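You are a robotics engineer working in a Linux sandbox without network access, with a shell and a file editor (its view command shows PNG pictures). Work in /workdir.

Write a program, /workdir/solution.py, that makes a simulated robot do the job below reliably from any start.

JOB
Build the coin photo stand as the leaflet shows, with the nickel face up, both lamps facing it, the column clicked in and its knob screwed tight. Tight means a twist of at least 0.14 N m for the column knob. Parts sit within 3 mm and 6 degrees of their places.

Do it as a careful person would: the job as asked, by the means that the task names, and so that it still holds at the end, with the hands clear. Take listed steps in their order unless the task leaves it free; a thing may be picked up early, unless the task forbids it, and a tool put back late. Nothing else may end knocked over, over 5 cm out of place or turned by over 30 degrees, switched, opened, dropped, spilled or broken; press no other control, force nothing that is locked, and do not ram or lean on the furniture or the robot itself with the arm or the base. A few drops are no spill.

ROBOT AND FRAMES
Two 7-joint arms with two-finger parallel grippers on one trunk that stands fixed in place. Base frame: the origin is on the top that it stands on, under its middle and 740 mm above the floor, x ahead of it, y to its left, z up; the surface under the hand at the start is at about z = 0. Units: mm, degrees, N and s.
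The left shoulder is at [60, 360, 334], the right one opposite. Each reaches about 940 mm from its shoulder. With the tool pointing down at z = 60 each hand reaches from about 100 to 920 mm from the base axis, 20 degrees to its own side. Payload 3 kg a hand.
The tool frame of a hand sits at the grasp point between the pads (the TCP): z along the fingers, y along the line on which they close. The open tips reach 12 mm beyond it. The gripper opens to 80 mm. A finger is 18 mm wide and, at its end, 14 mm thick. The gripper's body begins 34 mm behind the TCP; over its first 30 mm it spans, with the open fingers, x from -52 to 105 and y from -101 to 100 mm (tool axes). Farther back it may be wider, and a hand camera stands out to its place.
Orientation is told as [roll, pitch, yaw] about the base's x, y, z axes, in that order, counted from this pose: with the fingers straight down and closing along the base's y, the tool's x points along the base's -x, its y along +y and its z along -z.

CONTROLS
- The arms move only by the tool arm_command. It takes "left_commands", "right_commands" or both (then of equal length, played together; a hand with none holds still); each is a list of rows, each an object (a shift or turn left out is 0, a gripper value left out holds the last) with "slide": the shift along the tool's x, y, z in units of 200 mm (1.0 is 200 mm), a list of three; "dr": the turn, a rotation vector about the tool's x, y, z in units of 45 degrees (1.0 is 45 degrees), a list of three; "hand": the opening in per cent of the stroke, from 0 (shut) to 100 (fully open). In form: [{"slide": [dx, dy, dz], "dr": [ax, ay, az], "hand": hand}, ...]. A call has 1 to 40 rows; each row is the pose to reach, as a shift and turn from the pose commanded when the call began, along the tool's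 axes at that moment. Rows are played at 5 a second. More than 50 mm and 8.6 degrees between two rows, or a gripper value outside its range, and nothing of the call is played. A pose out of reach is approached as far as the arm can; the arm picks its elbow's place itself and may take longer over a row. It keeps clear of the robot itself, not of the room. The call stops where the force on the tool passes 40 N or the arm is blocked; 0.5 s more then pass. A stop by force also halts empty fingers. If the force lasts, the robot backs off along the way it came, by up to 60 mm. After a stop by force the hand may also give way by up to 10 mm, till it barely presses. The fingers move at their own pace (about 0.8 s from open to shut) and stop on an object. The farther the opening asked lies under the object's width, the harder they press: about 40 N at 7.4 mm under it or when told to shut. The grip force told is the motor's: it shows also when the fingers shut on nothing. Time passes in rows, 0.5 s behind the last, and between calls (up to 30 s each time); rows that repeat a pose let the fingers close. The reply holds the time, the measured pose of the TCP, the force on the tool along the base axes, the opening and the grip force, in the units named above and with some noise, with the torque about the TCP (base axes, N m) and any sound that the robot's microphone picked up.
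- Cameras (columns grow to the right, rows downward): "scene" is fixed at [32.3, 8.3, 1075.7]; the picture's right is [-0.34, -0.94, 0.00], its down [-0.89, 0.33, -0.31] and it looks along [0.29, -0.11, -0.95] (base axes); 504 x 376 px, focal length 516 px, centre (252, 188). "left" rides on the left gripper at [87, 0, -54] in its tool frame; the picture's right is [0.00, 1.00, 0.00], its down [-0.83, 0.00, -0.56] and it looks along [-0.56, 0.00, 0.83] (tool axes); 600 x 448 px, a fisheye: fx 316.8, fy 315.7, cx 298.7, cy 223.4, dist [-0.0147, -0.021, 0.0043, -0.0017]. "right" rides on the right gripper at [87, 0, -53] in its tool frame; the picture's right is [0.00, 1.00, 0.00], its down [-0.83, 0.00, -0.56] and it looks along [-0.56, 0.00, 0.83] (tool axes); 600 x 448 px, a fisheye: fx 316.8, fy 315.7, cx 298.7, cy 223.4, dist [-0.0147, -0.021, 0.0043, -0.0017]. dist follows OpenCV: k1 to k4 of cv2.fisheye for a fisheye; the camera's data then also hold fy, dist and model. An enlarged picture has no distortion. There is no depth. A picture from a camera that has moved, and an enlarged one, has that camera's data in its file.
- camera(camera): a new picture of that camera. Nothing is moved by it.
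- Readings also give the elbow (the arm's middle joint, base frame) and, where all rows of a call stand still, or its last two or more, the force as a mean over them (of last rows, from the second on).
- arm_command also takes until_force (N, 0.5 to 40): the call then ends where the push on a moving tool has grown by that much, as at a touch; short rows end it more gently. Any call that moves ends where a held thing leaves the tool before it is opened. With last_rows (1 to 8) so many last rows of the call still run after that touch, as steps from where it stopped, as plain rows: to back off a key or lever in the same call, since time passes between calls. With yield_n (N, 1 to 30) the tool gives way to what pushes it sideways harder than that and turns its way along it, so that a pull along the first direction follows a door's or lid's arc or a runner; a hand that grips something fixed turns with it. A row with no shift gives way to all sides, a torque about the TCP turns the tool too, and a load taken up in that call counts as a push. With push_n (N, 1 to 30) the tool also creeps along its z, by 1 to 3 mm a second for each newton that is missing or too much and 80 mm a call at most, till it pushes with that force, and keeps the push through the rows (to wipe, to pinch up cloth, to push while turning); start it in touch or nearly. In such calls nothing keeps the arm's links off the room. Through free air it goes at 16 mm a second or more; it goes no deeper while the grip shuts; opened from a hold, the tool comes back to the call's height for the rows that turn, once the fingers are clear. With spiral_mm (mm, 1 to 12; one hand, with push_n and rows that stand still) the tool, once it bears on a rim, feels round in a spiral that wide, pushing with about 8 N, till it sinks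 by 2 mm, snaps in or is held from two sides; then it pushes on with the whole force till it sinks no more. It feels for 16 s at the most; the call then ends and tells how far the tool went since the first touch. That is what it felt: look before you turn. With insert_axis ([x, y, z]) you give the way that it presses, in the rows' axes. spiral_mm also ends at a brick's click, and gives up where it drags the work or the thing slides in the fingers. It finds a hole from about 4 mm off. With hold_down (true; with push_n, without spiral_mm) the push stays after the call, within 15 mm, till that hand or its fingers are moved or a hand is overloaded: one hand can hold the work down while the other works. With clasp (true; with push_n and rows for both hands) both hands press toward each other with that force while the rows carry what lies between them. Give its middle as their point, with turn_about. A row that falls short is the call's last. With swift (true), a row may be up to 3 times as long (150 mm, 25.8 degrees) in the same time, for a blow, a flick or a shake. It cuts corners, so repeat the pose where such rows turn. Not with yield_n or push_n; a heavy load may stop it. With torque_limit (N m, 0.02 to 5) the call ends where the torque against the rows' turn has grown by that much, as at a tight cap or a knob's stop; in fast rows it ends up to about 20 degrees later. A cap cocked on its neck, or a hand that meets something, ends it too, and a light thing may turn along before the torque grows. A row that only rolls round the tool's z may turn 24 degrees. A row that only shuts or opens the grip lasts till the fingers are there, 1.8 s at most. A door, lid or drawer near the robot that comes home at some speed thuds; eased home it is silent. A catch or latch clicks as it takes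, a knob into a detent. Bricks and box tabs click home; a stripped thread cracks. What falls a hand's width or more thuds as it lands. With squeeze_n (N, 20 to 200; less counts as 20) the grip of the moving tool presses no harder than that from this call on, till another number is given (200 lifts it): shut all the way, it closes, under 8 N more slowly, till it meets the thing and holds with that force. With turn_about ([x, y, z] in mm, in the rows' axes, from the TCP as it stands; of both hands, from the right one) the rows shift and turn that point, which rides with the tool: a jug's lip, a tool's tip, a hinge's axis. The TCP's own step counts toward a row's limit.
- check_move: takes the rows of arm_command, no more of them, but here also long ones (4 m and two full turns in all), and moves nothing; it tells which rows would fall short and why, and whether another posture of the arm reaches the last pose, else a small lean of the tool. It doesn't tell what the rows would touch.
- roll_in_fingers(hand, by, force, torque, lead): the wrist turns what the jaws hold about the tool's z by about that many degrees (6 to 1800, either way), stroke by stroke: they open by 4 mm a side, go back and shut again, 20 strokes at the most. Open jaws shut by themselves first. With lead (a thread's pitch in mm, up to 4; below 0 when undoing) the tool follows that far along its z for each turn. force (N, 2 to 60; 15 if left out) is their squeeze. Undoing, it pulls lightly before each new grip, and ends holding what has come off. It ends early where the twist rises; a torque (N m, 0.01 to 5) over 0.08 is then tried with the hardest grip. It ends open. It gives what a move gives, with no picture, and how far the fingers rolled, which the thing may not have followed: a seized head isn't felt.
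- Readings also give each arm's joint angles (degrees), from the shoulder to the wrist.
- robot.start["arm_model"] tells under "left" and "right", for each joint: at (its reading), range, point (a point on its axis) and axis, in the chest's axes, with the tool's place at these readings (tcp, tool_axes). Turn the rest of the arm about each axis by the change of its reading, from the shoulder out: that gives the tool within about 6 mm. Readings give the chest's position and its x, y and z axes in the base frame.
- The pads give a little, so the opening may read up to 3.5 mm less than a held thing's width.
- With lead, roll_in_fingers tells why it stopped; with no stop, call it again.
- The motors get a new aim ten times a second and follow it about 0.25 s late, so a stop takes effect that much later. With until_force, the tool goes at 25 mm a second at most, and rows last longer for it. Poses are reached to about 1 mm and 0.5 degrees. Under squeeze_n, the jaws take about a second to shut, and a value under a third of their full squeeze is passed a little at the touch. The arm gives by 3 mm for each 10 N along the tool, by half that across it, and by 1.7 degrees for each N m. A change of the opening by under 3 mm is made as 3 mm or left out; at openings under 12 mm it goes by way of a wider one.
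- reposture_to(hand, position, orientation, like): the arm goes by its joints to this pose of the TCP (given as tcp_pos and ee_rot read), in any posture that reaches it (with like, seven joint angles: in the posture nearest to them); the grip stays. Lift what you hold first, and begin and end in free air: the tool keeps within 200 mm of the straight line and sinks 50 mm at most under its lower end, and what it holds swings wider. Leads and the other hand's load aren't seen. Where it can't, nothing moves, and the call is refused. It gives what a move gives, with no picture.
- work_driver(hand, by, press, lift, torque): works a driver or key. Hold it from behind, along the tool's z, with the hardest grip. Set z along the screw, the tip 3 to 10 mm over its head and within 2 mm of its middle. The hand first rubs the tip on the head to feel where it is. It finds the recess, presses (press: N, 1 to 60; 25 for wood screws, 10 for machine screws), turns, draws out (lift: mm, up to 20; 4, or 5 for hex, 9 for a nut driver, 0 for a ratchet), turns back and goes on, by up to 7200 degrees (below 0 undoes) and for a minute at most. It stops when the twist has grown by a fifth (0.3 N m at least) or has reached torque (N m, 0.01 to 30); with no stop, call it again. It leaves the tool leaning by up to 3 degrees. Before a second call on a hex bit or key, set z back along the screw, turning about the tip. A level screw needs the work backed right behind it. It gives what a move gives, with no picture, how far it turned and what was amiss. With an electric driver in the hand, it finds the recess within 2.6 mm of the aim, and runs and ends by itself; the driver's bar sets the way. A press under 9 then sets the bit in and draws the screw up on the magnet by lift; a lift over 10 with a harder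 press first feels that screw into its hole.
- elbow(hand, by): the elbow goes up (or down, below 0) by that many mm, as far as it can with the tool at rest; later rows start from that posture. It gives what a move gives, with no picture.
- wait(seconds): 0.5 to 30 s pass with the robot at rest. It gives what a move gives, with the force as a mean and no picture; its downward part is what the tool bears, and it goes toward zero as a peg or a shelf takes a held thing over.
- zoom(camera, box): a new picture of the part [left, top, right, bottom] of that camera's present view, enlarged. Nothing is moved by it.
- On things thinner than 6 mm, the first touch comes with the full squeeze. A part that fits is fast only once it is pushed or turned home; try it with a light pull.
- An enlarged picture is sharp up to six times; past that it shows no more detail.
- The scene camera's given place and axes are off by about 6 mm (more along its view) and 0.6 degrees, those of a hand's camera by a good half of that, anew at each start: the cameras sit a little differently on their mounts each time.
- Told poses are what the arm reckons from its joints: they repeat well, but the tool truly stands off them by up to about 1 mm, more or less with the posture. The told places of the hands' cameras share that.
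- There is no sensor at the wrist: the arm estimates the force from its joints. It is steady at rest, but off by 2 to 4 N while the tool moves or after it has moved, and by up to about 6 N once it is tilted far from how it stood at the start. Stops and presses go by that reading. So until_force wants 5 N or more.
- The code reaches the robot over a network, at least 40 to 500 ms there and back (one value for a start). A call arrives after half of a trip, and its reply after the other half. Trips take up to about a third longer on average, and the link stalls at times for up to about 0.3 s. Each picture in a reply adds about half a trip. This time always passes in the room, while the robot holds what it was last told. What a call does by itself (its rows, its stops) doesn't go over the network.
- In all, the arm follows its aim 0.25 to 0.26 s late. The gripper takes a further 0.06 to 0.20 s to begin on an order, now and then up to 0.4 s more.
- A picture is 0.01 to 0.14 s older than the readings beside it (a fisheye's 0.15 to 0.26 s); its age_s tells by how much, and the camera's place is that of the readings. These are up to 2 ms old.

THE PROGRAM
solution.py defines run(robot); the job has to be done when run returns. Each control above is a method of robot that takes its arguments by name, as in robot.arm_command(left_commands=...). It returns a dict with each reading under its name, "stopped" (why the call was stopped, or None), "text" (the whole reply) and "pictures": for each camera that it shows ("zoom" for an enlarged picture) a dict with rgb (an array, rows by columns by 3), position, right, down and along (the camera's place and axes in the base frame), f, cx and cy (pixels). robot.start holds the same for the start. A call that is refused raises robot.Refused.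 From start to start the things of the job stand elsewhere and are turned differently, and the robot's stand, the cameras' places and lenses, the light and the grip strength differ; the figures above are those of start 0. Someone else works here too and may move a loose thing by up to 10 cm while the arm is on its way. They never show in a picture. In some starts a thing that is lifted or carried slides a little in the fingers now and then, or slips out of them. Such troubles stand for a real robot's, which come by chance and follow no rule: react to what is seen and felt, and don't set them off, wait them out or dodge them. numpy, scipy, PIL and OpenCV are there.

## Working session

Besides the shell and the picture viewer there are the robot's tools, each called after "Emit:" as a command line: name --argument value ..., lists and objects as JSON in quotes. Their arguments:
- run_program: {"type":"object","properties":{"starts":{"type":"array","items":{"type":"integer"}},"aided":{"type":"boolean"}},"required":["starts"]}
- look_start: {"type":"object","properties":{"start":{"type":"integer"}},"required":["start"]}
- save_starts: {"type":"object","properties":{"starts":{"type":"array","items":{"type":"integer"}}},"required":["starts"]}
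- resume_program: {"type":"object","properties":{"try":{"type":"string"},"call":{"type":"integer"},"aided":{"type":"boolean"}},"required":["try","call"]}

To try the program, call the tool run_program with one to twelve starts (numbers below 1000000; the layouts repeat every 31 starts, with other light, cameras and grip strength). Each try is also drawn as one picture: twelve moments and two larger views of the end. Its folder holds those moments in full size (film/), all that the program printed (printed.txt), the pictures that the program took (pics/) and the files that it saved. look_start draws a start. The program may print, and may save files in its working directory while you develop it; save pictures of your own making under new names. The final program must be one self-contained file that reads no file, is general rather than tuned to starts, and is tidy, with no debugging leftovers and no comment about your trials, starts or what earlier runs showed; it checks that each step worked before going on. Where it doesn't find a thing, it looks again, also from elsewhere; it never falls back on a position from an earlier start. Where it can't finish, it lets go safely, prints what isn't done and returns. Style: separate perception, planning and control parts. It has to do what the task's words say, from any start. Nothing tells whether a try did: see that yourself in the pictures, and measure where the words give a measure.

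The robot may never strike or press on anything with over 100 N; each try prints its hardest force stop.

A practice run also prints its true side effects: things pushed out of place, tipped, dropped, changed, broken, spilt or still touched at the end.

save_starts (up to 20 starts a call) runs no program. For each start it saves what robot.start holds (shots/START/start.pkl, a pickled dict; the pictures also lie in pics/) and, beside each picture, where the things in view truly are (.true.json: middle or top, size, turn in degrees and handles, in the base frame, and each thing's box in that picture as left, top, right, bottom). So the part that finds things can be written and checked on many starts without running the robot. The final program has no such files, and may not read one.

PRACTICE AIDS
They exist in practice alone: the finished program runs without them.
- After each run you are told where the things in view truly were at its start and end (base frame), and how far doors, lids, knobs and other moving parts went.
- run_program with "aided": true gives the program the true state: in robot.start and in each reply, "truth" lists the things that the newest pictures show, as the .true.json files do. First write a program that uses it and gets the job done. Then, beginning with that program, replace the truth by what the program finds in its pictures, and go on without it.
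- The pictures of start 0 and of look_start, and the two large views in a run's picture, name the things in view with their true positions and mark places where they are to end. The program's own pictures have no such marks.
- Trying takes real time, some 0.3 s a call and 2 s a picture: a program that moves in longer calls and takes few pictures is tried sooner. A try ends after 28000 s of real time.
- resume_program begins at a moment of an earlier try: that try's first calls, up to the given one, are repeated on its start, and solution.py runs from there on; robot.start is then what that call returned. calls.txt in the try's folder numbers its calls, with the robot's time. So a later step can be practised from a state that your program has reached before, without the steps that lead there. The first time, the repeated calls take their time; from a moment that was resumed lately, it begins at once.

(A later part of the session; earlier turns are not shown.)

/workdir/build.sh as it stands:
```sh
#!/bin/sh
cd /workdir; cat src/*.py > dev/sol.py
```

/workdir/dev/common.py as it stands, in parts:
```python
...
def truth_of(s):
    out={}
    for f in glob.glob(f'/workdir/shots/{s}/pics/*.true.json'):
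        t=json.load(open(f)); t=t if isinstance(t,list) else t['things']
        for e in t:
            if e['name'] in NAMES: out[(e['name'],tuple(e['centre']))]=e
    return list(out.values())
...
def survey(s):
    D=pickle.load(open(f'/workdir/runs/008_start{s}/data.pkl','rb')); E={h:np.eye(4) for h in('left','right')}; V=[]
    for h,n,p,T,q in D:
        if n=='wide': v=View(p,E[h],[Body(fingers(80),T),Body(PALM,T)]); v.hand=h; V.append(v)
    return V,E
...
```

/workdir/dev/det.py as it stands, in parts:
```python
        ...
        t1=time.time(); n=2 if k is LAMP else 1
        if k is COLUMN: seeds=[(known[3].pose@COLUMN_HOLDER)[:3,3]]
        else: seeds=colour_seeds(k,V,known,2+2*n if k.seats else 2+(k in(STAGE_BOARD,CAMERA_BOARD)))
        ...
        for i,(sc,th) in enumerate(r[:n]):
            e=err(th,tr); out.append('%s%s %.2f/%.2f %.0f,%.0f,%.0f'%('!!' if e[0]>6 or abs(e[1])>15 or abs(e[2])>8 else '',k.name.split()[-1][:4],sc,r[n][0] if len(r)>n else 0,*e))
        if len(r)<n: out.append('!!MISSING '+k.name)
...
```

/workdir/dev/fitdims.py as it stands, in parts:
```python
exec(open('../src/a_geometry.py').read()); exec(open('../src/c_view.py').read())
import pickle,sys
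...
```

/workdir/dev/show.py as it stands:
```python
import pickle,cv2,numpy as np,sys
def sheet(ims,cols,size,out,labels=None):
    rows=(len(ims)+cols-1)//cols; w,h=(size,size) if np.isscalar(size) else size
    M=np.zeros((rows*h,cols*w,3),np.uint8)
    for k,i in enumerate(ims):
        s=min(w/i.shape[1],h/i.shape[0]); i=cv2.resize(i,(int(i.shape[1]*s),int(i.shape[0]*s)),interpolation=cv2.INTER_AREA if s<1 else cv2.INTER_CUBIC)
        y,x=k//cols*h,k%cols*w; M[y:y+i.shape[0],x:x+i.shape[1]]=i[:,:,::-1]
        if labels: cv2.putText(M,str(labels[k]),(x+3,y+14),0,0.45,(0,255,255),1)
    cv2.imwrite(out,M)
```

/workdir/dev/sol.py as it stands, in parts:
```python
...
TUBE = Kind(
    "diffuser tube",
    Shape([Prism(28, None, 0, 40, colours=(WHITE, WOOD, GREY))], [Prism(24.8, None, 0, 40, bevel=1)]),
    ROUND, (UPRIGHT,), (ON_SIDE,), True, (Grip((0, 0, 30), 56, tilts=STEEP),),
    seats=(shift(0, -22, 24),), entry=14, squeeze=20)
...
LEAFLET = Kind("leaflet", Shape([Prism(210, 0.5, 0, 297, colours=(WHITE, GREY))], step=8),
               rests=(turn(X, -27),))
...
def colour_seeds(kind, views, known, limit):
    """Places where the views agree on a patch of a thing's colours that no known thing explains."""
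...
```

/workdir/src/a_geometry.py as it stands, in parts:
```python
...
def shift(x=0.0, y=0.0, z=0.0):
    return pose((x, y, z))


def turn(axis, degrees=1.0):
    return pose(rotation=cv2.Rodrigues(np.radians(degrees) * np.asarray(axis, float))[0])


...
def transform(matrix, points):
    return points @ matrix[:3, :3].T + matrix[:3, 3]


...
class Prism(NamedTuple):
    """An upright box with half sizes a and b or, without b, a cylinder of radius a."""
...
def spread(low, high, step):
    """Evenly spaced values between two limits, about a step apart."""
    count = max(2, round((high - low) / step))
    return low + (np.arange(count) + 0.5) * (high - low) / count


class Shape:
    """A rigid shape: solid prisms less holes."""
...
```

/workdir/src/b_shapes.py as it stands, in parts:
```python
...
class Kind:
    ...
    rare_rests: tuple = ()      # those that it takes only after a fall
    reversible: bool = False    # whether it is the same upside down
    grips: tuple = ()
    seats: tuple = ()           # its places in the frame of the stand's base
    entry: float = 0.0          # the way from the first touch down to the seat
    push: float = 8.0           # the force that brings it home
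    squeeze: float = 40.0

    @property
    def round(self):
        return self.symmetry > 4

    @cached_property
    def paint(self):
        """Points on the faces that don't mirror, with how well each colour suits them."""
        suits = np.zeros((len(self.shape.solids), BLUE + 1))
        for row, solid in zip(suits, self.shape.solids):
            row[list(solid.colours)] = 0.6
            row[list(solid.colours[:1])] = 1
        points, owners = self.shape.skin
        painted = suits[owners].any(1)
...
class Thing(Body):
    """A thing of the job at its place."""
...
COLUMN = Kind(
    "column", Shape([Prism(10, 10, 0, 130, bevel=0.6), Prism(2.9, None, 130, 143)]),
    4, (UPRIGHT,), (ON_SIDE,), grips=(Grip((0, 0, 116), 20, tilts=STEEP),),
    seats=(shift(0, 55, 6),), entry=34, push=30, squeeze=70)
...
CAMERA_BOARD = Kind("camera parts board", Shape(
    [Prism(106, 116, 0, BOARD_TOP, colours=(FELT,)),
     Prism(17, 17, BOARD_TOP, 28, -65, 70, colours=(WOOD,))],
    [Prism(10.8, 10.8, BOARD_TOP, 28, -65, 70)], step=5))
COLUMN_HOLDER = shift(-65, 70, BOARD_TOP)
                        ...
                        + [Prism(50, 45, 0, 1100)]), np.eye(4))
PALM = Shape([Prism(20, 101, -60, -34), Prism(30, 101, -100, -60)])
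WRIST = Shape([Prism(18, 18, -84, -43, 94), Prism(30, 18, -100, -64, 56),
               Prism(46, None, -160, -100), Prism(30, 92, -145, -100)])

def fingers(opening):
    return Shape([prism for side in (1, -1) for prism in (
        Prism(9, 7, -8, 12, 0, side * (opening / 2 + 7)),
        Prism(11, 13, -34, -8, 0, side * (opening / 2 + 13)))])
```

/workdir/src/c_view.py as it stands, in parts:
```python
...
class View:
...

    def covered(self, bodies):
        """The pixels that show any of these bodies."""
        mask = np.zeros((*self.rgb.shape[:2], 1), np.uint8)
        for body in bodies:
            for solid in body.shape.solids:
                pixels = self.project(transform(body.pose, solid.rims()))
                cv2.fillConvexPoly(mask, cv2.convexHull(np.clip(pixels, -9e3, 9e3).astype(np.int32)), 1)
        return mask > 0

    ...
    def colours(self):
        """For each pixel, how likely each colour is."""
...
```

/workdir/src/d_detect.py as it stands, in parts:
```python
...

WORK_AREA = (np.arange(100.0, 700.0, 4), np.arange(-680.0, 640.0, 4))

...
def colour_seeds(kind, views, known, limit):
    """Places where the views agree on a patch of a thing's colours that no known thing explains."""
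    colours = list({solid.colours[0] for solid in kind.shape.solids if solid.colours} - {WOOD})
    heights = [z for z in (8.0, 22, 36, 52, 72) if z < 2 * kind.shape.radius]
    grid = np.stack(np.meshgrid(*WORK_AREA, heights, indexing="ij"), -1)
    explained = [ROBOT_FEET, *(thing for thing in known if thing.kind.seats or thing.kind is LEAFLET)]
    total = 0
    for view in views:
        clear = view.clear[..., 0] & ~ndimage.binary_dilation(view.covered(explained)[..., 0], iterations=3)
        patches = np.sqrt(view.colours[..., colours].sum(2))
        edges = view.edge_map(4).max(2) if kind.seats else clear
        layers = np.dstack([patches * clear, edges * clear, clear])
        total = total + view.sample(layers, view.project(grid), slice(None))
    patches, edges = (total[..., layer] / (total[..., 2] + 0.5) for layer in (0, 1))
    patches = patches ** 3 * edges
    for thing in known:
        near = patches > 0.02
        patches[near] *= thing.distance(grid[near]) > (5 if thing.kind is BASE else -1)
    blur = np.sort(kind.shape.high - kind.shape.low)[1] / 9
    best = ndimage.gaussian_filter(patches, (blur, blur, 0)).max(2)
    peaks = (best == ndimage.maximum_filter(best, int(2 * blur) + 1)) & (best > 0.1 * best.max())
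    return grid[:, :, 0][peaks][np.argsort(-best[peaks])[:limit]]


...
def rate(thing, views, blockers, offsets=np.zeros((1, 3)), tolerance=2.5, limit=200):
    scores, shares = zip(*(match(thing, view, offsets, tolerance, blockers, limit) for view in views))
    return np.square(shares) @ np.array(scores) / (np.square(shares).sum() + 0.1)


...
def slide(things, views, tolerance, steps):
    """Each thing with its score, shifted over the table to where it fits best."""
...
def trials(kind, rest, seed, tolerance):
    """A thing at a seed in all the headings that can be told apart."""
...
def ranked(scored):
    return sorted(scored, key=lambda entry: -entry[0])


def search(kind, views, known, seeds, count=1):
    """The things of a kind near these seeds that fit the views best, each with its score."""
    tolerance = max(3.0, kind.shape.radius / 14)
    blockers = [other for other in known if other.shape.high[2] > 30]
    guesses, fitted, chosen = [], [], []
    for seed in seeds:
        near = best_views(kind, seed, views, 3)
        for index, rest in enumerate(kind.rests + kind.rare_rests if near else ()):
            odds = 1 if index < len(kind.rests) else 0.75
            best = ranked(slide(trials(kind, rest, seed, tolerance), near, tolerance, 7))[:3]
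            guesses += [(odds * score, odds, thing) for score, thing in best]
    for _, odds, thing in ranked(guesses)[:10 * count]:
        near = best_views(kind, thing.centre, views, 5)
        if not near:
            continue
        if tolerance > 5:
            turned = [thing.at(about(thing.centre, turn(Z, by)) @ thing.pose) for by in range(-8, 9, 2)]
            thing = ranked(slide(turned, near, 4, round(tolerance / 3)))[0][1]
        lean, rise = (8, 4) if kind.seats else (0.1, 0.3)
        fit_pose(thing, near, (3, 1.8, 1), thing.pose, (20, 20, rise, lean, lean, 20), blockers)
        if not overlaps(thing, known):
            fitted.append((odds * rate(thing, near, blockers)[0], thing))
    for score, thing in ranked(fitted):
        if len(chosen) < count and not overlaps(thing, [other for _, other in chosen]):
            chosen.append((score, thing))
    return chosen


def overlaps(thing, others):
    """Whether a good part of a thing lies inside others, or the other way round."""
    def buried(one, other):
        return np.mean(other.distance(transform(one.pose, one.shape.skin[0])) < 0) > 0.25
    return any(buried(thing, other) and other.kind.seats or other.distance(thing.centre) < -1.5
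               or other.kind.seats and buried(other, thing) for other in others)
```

```bash
cd /workdir; python - <<'E'
s=open('src/c_view.py').read()
s=s.replace('''    def covered(self''','''    @property
    def pose(self):
        return self.told @ self.mount_error

    def covered(self''')
open('src/c_view.py','w').write(s)
s=open('src/b_shapes.py').read()
s=s.replace('''PALM = Shape([Prism(20, 101, -60, -34), Prism(30, 101, -100, -60)])
WRIST = Shape([Prism(18, 18, -84, -43, 94), Prism(30, 18, -100, -64, 56),
''','''PALM = Shape([Prism(20, 12.6, -60, -34, 0, y) for y in spread(-101, 101, 25)])
WRIST = Shape([Prism(30, 101, -100, -60), Prism(18, 18, -84, -43, 94), Prism(30, 18, -100, -64, 56),
''')
open('src/b_shapes.py','w').write(s)
E
./build.sh; cd dev; export OMP_NUM_THREADS=1; python det.py 0 1 4 5 6 8 & python det.py 2 3 9 10 12 13; wait
```

```text
2 22s base 0.70/0.00 2,0,-0 | !!leaf 0.12/0.09 94,-0,114 | boar 0.72/0.69 1,0,1 | boar 0.59/0.59 1,0,1 | arm 0.94/0.10 2,2,0 | spac 0.77/0.13 2,0,-0 | stag 0.78/0.25 2,0,0 | colu 0.75/0.43 3,0,0 | came 0.70/0.25 3,1,0 | !!tube 0.18/0.18 168,94,0 | !!caps 0.20/0.19 464,96,0 | knob 0.55/0.33 3,6,0 | !!lamp 0.33/0.30 594,78,69 | !!lamp 0.30/0.30 398,90,7
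0 23s base 0.81/0.00 1,0,-0 | leaf 0.62/0.39 3,0,-0 | boar 0.84/0.53 2,0,1 | boar 0.58/0.58 3,0,1 | arm 0.92/0.00 2,1,1 | spac 0.73/0.15 1,0,-0 | stag 0.77/0.25 2,1,0 | colu 0.71/0.37 2,0,-0 | came 0.64/0.23 2,0,0 | tube 0.68/0.20 1,0,0 | caps 0.62/0.32 3,-1,0 | knob 0.62/0.30 3,1,0 | lamp 0.66/0.21 2,-1,0 | lamp 0.56/0.21 2,1,-0
3 22s base 0.65/0.00 0,0,-0 | leaf 0.73/0.39 2,0,0 | boar 0.84/0.55 1,0,-0 | boar 0.65/0.65 1,0,-0 | arm 0.93/0.12 1,0,-0 | spac 0.89/0.34 2,0,-1 | stag 0.77/0.26 1,1,0 | colu 0.76/0.40 1,0,1 | came 0.55/0.23 1,-1,0 | tube 0.72/0.27 0,0,0 | caps 0.73/0.30 0,0,0 | knob 0.63/0.27 2,5,0 | lamp 0.67/0.24 1,-1,0 | lamp 0.62/0.24 1,0,-1
1 22s base 0.74/0.00 2,0,-0 | leaf 0.66/0.36 3,0,0 | boar 0.78/0.44 3,0,1 | boar 0.65/0.64 3,0,1 | arm 0.95/0.11 2,0,0 | spac 0.87/0.24 2,-0,0 | stag 0.77/0.27 2,1,0 | colu 0.76/0.42 2,1,1 | came 0.69/0.30 3,0,0 | tube 0.57/0.23 2,1,0 | caps 0.55/0.36 2,5,0 | knob 0.56/0.31 5,6,0 | lamp 0.70/0.25 2,1,-1 | lamp 0.69/0.25 2,-1,0
9 21s base 0.74/0.00 1,0,-0 | leaf 0.67/0.32 3,0,0 | boar 0.75/0.75 3,0,-0 | boar 0.69/0.68 2,0,-0 | arm 0.98/0.00 1,2,0 | spac 0.89/0.21 1,-0,0 | stag 0.80/0.18 2,2,0 | colu 0.76/0.41 1,0,0 | came 0.66/0.22 2,1,0 | tube 0.59/0.21 1,0,0 | caps 0.64/0.43 2,-0,0 | knob 0.58/0.26 3,6,0 | lamp 0.54/0.25 2,0,0 | lamp 0.49/0.25 2,1,0
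4 21s base 0.57/0.00 2,0,0 | leaf 0.71/0.66 2,0,0 | boar 0.78/0.77 2,0,-0 | boar 0.67/0.67 3,0,1 | arm 0.83/0.00 2,-0,-1 | spac 0.85/0.10 2,1,-1 | stag 0.72/0.23 2,1,0 | colu 0.77/0.40 2,0,-1 | came 0.65/0.27 2,1,0 | !!tube 0.25/0.21 236,89,0 | caps 0.68/0.38 3,1,0 | knob 0.59/0.23 3,4,0 | lamp 0.65/0.26 2,-1,0 | !!lamp 0.34/0.26 255,86,100
10 22s base 0.66/0.00 1,0,-0 | leaf 0.72/0.67 3,0,-0 | boar 0.83/0.83 2,0,-1 | boar 0.61/0.61 2,0,0 | arm 0.99/0.13 1,2,0 | spac 0.88/0.16 1,-1,0 | stag 0.78/0.28 1,1,0 | colu 0.78/0.41 2,1,1 | came 0.74/0.24 2,1,0 | tube 0.62/0.26 1,0,0 | caps 0.72/0.32 0,1,0 | knob 0.67/0.24 2,4,0 | lamp 0.73/0.31 1,-1,0 | lamp 0.62/0.31 1,1,1
5 22s base 0.67/0.00 1,0,0 | !!leaf 0.33/0.25 37,0,-0 | boar 0.77/0.76 3,0,0 | boar 0.74/0.74 2,0,1 | arm 0.94/0.00 1,0,-0 | spac 0.77/0.24 1,0,0 | stag 0.78/0.25 2,1,0 | colu 0.76/0.45 2,0,-0 | came 0.56/0.19 1,-1,0 | !!tube 0.24/0.23 393,7,0 | caps 0.69/0.49 1,1,0 | knob 0.60/0.27 2,6,0 | lamp 0.68/0.23 2,0,1 | lamp 0.68/0.23 1,0,-0
6 22s base 0.64/0.00 2,0,0 | leaf 0.66/0.63 2,0,-0 | boar 0.82/0.81 3,0,-0 | boar 0.62/0.61 2,0,0 | arm 0.96/0.14 2,1,0 | spac 0.83/0.17 2,1,0 | stag 0.77/0.24 2,1,0 | colu 0.73/0.40 1,1,2 | came 0.66/0.22 2,1,0 | tube 0.58/0.24 2,0,0 | caps 0.67/0.28 2,-1,0 | knob 0.64/0.29 5,-2,0 | lamp 0.64/0.31 2,-1,0 | lamp 0.54/0.31 2,1,-2
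12 22s base 0.63/0.00 2,0,-0 | leaf 0.72/0.35 2,0,0 | boar 0.69/0.44 3,0,-1 | boar 0.66/0.65 3,0,0 | arm 0.95/0.12 1,1,-0 | spac 0.81/0.25 3,0,0 | stag 0.78/0.23 3,0,0 | colu 0.73/0.35 2,1,-2 | came 0.66/0.25 3,0,0 | tube 0.62/0.23 2,1,0 | caps 0.72/0.19 3,-2,0 | knob 0.60/0.27 4,3,0 | lamp 0.68/0.28 2,0,-1 | lamp 0.55/0.28 3,2,-3
8 21s base 0.65/0.13 1,0,0 | !!leaf 0.40/0.40 24,0,-0 | boar 0.65/0.65 1,0,-1 | boar 0.70/0.70 2,0,0 | arm 0.94/0.00 1,1,0 | spac 0.74/0.21 1,0,0 | stag 0.75/0.19 1,1,0 | colu 0.76/0.31 2,1,1 | came 0.72/0.24 2,1,0 | tube 0.55/0.30 1,1,0 | caps 0.64/0.31 1,6,0 | knob 0.57/0.20 3,4,0 | lamp 0.59/0.34 1,1,0 | lamp 0.46/0.34 2,1,-0
13 21s base 0.78/0.00 0,0,-0 | !!leaf 0.37/0.31 31,0,-0 | boar 0.64/0.47 2,0,-1 | boar 0.65/0.65 2,0,0 | arm 0.98/0.00 0,2,0 | spac 0.84/0.21 1,1,-1 | stag 0.74/0.21 1,1,0 | colu 0.77/0.41 1,1,0 | came 0.69/0.26 1,1,0 | tube 0.57/0.23 1,1,0 | caps 0.65/0.31 1,10,0 | knob 0.64/0.25 1,5,0 | lamp 0.50/0.35 2,0,-1 | !!lamp 0.48/0.35 3,1,179
```

```bash
cd /workdir/dev; cat > m1.py <<'E'
from common import *
ims=[]
PAL=np.array([(200,150,90),(0,120,0),(0,0,0),(130,130,130),(255,255,255),(255,0,0),(150,0,120),(0,0,255)],float)
for s in (2,4,5):
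    V,E=survey(s)
    for v in (V[1],V[3],V[7]): ims.append((v.colours@PAL*(.5+.5*v.clear)).astype('u1'))
    tr=truth_of(s); t=[t for t in tr if 'leaflet' in t['name']][0]
    T=shift(*t['centre'][:2],0)@turn(Z,t['yaw'])@shift(0,-96,0)@turn(X,-27)
    print(s,colour_seeds(LEAFLET,V,[],3),T[:3,3]); print(colour_seeds(TUBE,V,[Thing(LEAFLET,T)],6)[:,:2].tolist(),[t['centre'] for t in tr if 'tube' in t['name']])
sheet(ims,3,(600,448),'m2.png')
E
python m1.py
```

```text
2 [[696.  20.   8.]] [477.01 -18.68   0.  ]
[[228.0, 352.0], [348.0, 236.0], [368.0, -16.0], [696.0, -180.0], [316.0, 140.0], [252.0, -64.0]] [[353.0, 241.0, 28.0]]
4 [[ 696. -216.    8.]] [ 518.1  -224.96    0.  ]
[[604.0, -16.0], [336.0, 260.0], [196.0, 224.0], [276.0, -140.0], [268.0, -32.0], [344.0, 4.0]] [[350.0, 24.0, 28.0]]
5 [[696. 104.   8.]] [487.  75.   0.]
[[300.0, 44.0], [260.0, 436.0], [348.0, 248.0], [432.0, 280.0], [360.0, -76.0], [540.0, -316.0]] [[343.0, 261.0, 28.0]]
```

View /workdir/dev/m2.png

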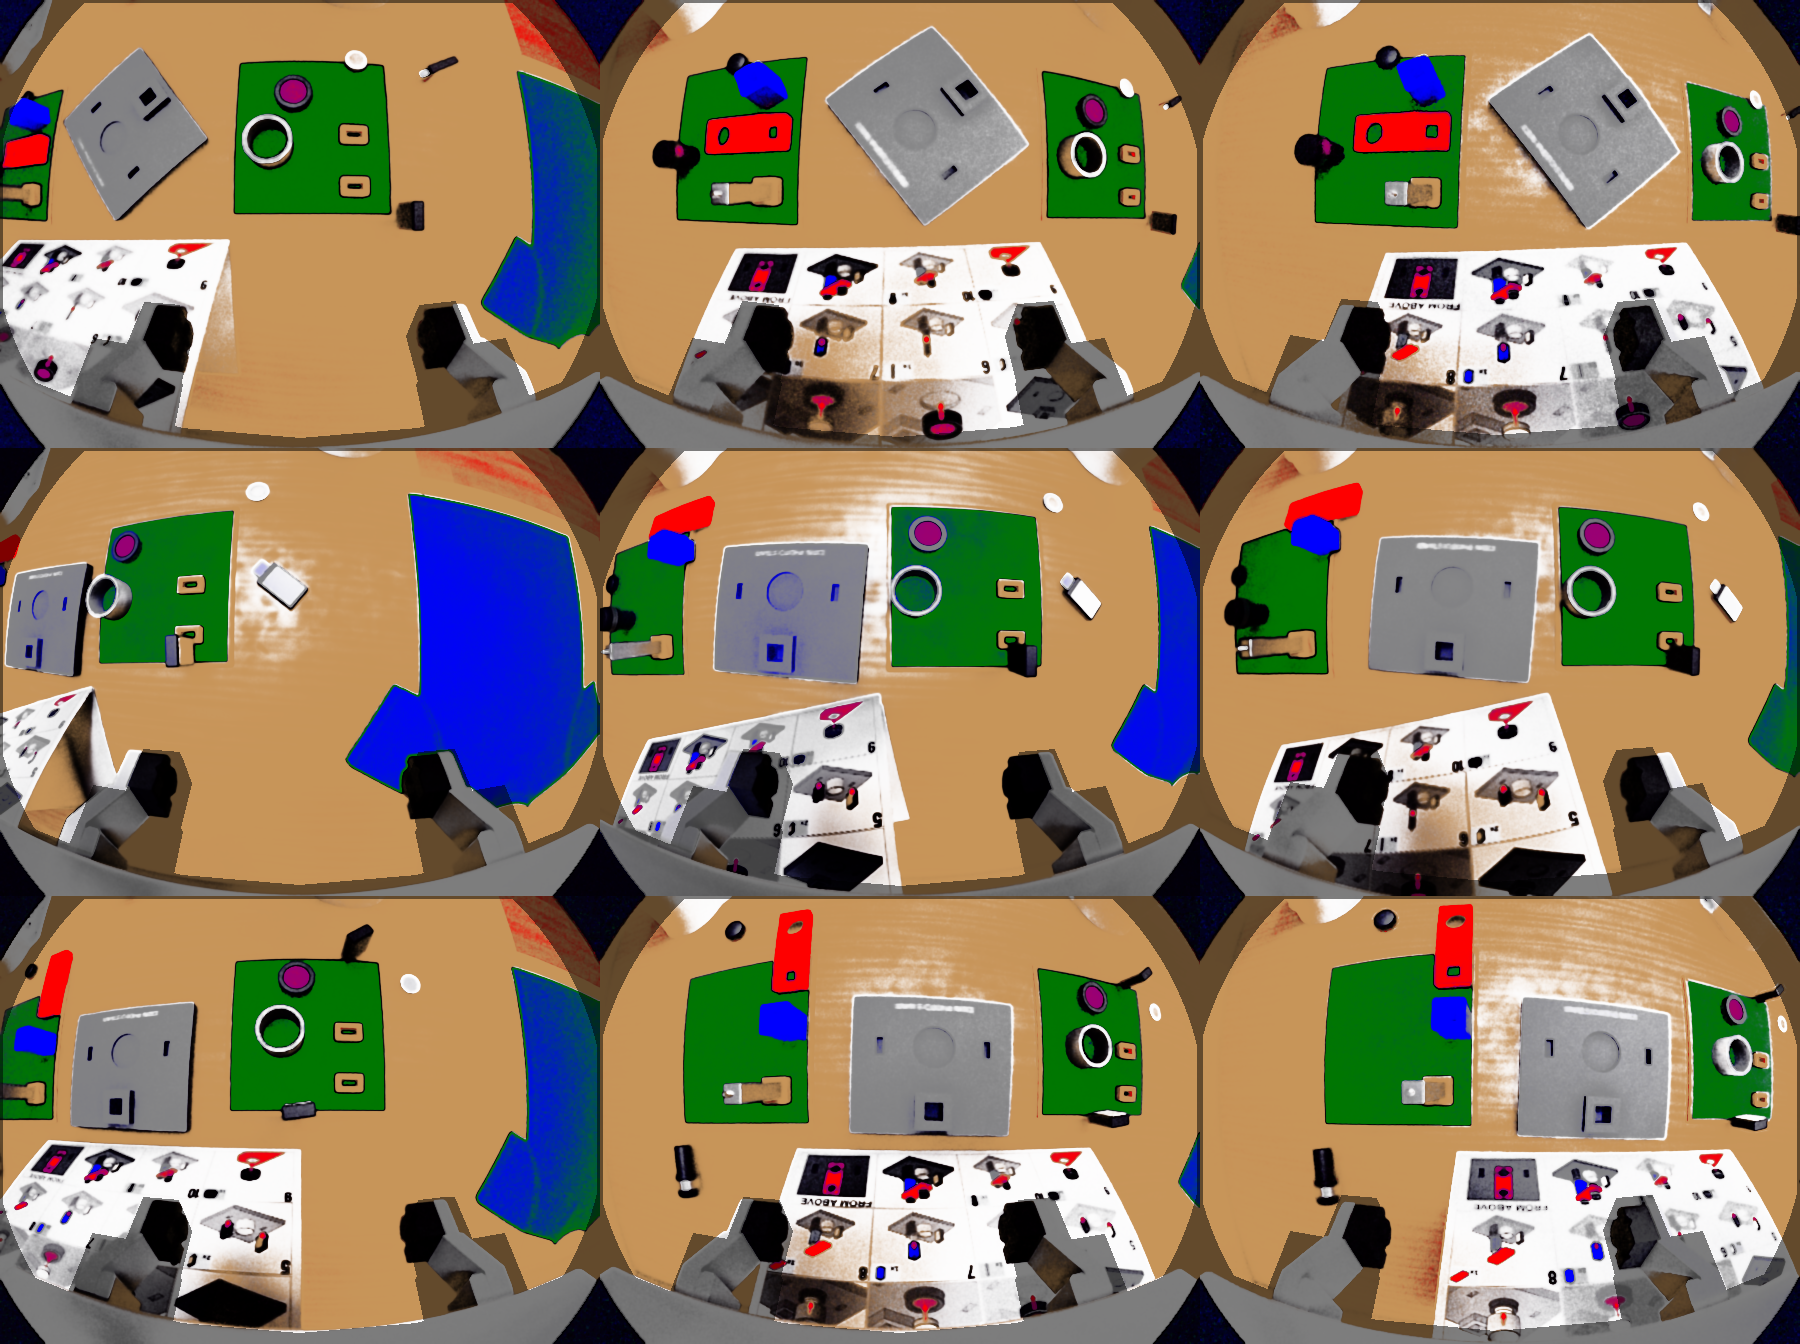

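```bash
cd /workdir; python - <<'E'
s=open('src/d_detect.py').read()
s=s.replace('''    heights = [z for z in (8.0, 22, 36, 52, 72) if z < 2 * kind.shape.radius]
''','''    heights = ([z for z in (8.0, 20, 34, 48, 72) if z < 2 * kind.shape.radius] if kind.seats
               else [transform(kind.rests[0], kind.shape.centre)[2]])
''').replace("(best > 0.1 * best.max())","(best > 0.05 * best.max())")
s=s.replace('''def search(kind, views, known, seeds, count=1):''','''def search(kind, views, known, seeds, rests, count=1):''')
s=s.replace('''        for index, rest in enumerate(kind.rests + kind.rare_rests if near else ()):
            odds = 1 if index < len(kind.rests) else 0.75
            best = ranked(slide(trials(kind, rest, seed, tolerance), near, tolerance, 7))[:3]
            guesses += [(odds * score, odds, thing) for score, thing in best]
    for _, odds, thing in ranked(guesses)[:10 * count]:''','''        for rest in rests if near else ():
            guesses += ranked(slide(trials(kind, rest, seed, tolerance), near, tolerance, 8))[:3]
    for _, thing in ranked(guesses)[:8 * count]:''').replace("odds * rate(","rate(").replace("round(tolerance / 3)","round(tolerance / 2)")
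s=s.replace('''def overlaps(''','''def find(kind, views, known, count=1):
    """The things of a kind that the views show, each with its score; fewer if some don't show."""
    if kind is COLUMN:
        seeds = [(thing.pose @ COLUMN_HOLDER)[:3, 3] for thing in known if thing.kind is CAMERA_BOARD]
    else:
        seeds = colour_seeds(kind, views, known, 14)
    usual = 8 if kind.round else 2 + count
    found = []
    for some, rests in ((seeds[:usual], kind.rests), (seeds[usual:], kind.rests), (seeds, kind.rare_rests)):
        if len(found) < count:
            others = [*known, *(thing for _, thing in found)]
            found += [(score, thing) for score, thing in search(kind, views, others, some, rests, count)
                      if score > FOUND]
    return ranked(found)[:count]


def overlaps(''').replace("WORK_AREA = ","FOUND = 0.42\nWORK_AREA = ")
open('src/d_detect.py','w').write(s)
s=open('src/b_shapes.py').read()
s=s.replace("Prism(11, 13, -34, -8, 0, side * (opening / 2 + 13))","Prism(11, 14.5, -34, -8, 0, side * (opening / 2 + 14.5))")
open('src/b_shapes.py','w').write(s)
s=open('dev/det.py').read()
a=s.index("        if k is COLUMN"); b=s.index("known+=")
s=s[:a]+"        r=find(k,V,known,n); "+s[b:]
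s=s.replace("%.2f/%.2f","%.2f").replace("r[n][0] if len(r)>n else 0,","")
open('dev/det.py','w').write(s)
E
./build.sh; cd dev; export OMP_NUM_THREADS=1; python det.py 0 1 4 5 6 8 & python det.py 2 3 9 10 12 13; wait
```

```text
0 17s base 0.81 1,0,-0 | leaf 0.63 3,0,-0 | boar 0.84 2,0,1 | boar 0.60 2,0,0 | arm 0.92 2,1,1 | spac 0.73 1,0,-0 | stag 0.77 2,1,0 | colu 0.71 2,1,-0 | came 0.64 2,0,0 | tube 0.68 1,0,0 | caps 0.62 3,-1,0 | knob 0.62 3,1,0 | lamp 0.66 2,-1,0 | lamp 0.56 2,1,-0
2 18s base 0.70 2,0,-0 | leaf 0.69 1,0,0 | boar 0.72 1,0,1 | boar 0.59 1,0,1 | arm 0.94 2,2,0 | spac 0.77 2,0,-0 | stag 0.78 2,0,0 | colu 0.75 3,0,0 | came 0.70 3,1,0 | tube 0.57 1,1,0 | caps 0.60 2,6,0 | knob 0.55 3,6,0 | lamp 0.65 2,2,0 | lamp 0.42 1,1,0
3 19s base 0.65 0,0,-0 | !!leaf 0.46 10,0,0 | boar 0.84 1,0,-0 | boar 0.66 1,0,0 | arm 0.93 1,0,-0 | spac 0.89 2,0,-1 | stag 0.77 1,1,0 | colu 0.76 1,0,1 | came 0.55 1,-1,0 | tube 0.72 0,0,0 | caps 0.73 0,0,0 | knob 0.63 2,5,0 | lamp 0.67 1,-1,0 | lamp 0.62 1,0,-0
1 26s base 0.74 2,0,-0 | !!MISSING leaflet | boar 0.78 3,0,1 | boar 0.65 3,0,1 | arm 0.95 2,0,0 | spac 0.87 2,-0,0 | stag 0.77 2,1,0 | colu 0.76 2,1,1 | came 0.69 3,0,0 | tube 0.58 2,1,0 | caps 0.55 2,5,0 | knob 0.56 5,6,0 | lamp 0.70 2,1,-1 | lamp 0.69 2,-1,0
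9 19s base 0.74 1,0,-0 | leaf 0.67 3,0,0 | boar 0.75 3,0,-0 | boar 0.69 2,0,-0 | arm 0.98 1,2,0 | spac 0.89 1,-0,0 | stag 0.80 2,2,0 | colu 0.76 1,0,0 | came 0.66 2,1,0 | tube 0.60 1,0,0 | caps 0.64 2,-0,0 | knob 0.58 3,6,0 | lamp 0.54 2,0,-1 | lamp 0.49 2,1,0
4 18s base 0.57 2,0,0 | leaf 0.71 2,0,0 | boar 0.77 3,0,-1 | boar 0.67 3,0,1 | arm 0.83 2,-0,-1 | spac 0.85 2,1,-1 | stag 0.72 2,1,0 | colu 0.77 2,0,-1 | came 0.65 2,1,0 | tube 0.59 2,0,0 | caps 0.68 3,1,0 | knob 0.59 3,4,0 | lamp 0.72 3,-1,0 | lamp 0.65 2,-1,0
10 19s base 0.66 1,0,-0 | leaf 0.72 3,0,-0 | boar 0.85 2,0,-0 | boar 0.61 2,0,-0 | arm 0.99 1,2,0 | spac 0.88 1,-1,0 | stag 0.78 1,1,0 | colu 0.78 2,0,1 | came 0.74 2,1,0 | tube 0.63 1,0,0 | caps 0.72 0,1,0 | knob 0.67 2,4,0 | lamp 0.73 1,-1,0 | lamp 0.61 1,1,1
5 19s base 0.67 1,0,0 | leaf 0.74 1,0,-0 | boar 0.76 1,0,-0 | boar 0.75 2,0,1 | arm 0.94 1,0,-0 | spac 0.77 1,0,0 | stag 0.78 2,1,0 | colu 0.77 2,0,-0 | came 0.56 1,-1,0 | tube 0.57 1,0,0 | caps 0.69 1,1,0 | knob 0.60 2,6,0 | lamp 0.68 2,0,1 | lamp 0.68 1,0,-0
12 20s base 0.63 2,0,-0 | leaf 0.70 2,0,0 | boar 0.69 3,0,-1 | boar 0.66 3,0,0 | arm 0.95 1,1,-0 | spac 0.81 3,0,0 | stag 0.77 3,0,0 | colu 0.73 2,1,-2 | came 0.66 3,0,0 | tube 0.62 2,1,0 | caps 0.72 3,-2,0 | knob 0.60 4,3,0 | lamp 0.68 2,0,-1 | lamp 0.55 3,2,-3
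6 19s base 0.64 2,0,0 | leaf 0.67 2,0,-0 | boar 0.82 3,0,-0 | boar 0.62 2,0,0 | arm 0.96 2,1,0 | spac 0.83 2,1,0 | stag 0.77 2,1,0 | colu 0.73 1,1,2 | came 0.67 2,1,0 | tube 0.58 2,0,0 | caps 0.67 2,-0,0 | knob 0.64 5,-2,0 | lamp 0.64 2,-1,0 | lamp 0.54 2,1,-2
13 19s base 0.78 0,0,-0 | leaf 0.70 1,0,0 | boar 0.64 2,0,-1 | boar 0.65 2,0,0 | arm 0.98 0,2,0 | spac 0.84 1,1,-1 | stag 0.74 1,1,0 | colu 0.77 1,1,0 | came 0.69 1,1,0 | tube 0.58 1,1,0 | caps 0.65 1,9,0 | knob 0.64 1,5,0 | lamp 0.50 2,0,-1 | !!lamp 0.48 3,1,179
8 21s base 0.65 1,0,0 | leaf 0.67 2,0,-0 | boar 0.65 1,0,-1 | boar 0.70 2,0,0 | arm 0.94 1,1,0 | spac 0.74 1,0,0 | stag 0.75 1,1,0 | colu 0.76 2,1,1 | came 0.72 2,1,0 | tube 0.54 1,0,0 | caps 0.64 1,6,0 | knob 0.57 3,4,0 | lamp 0.59 1,1,0 | lamp 0.46 2,1,-0
```

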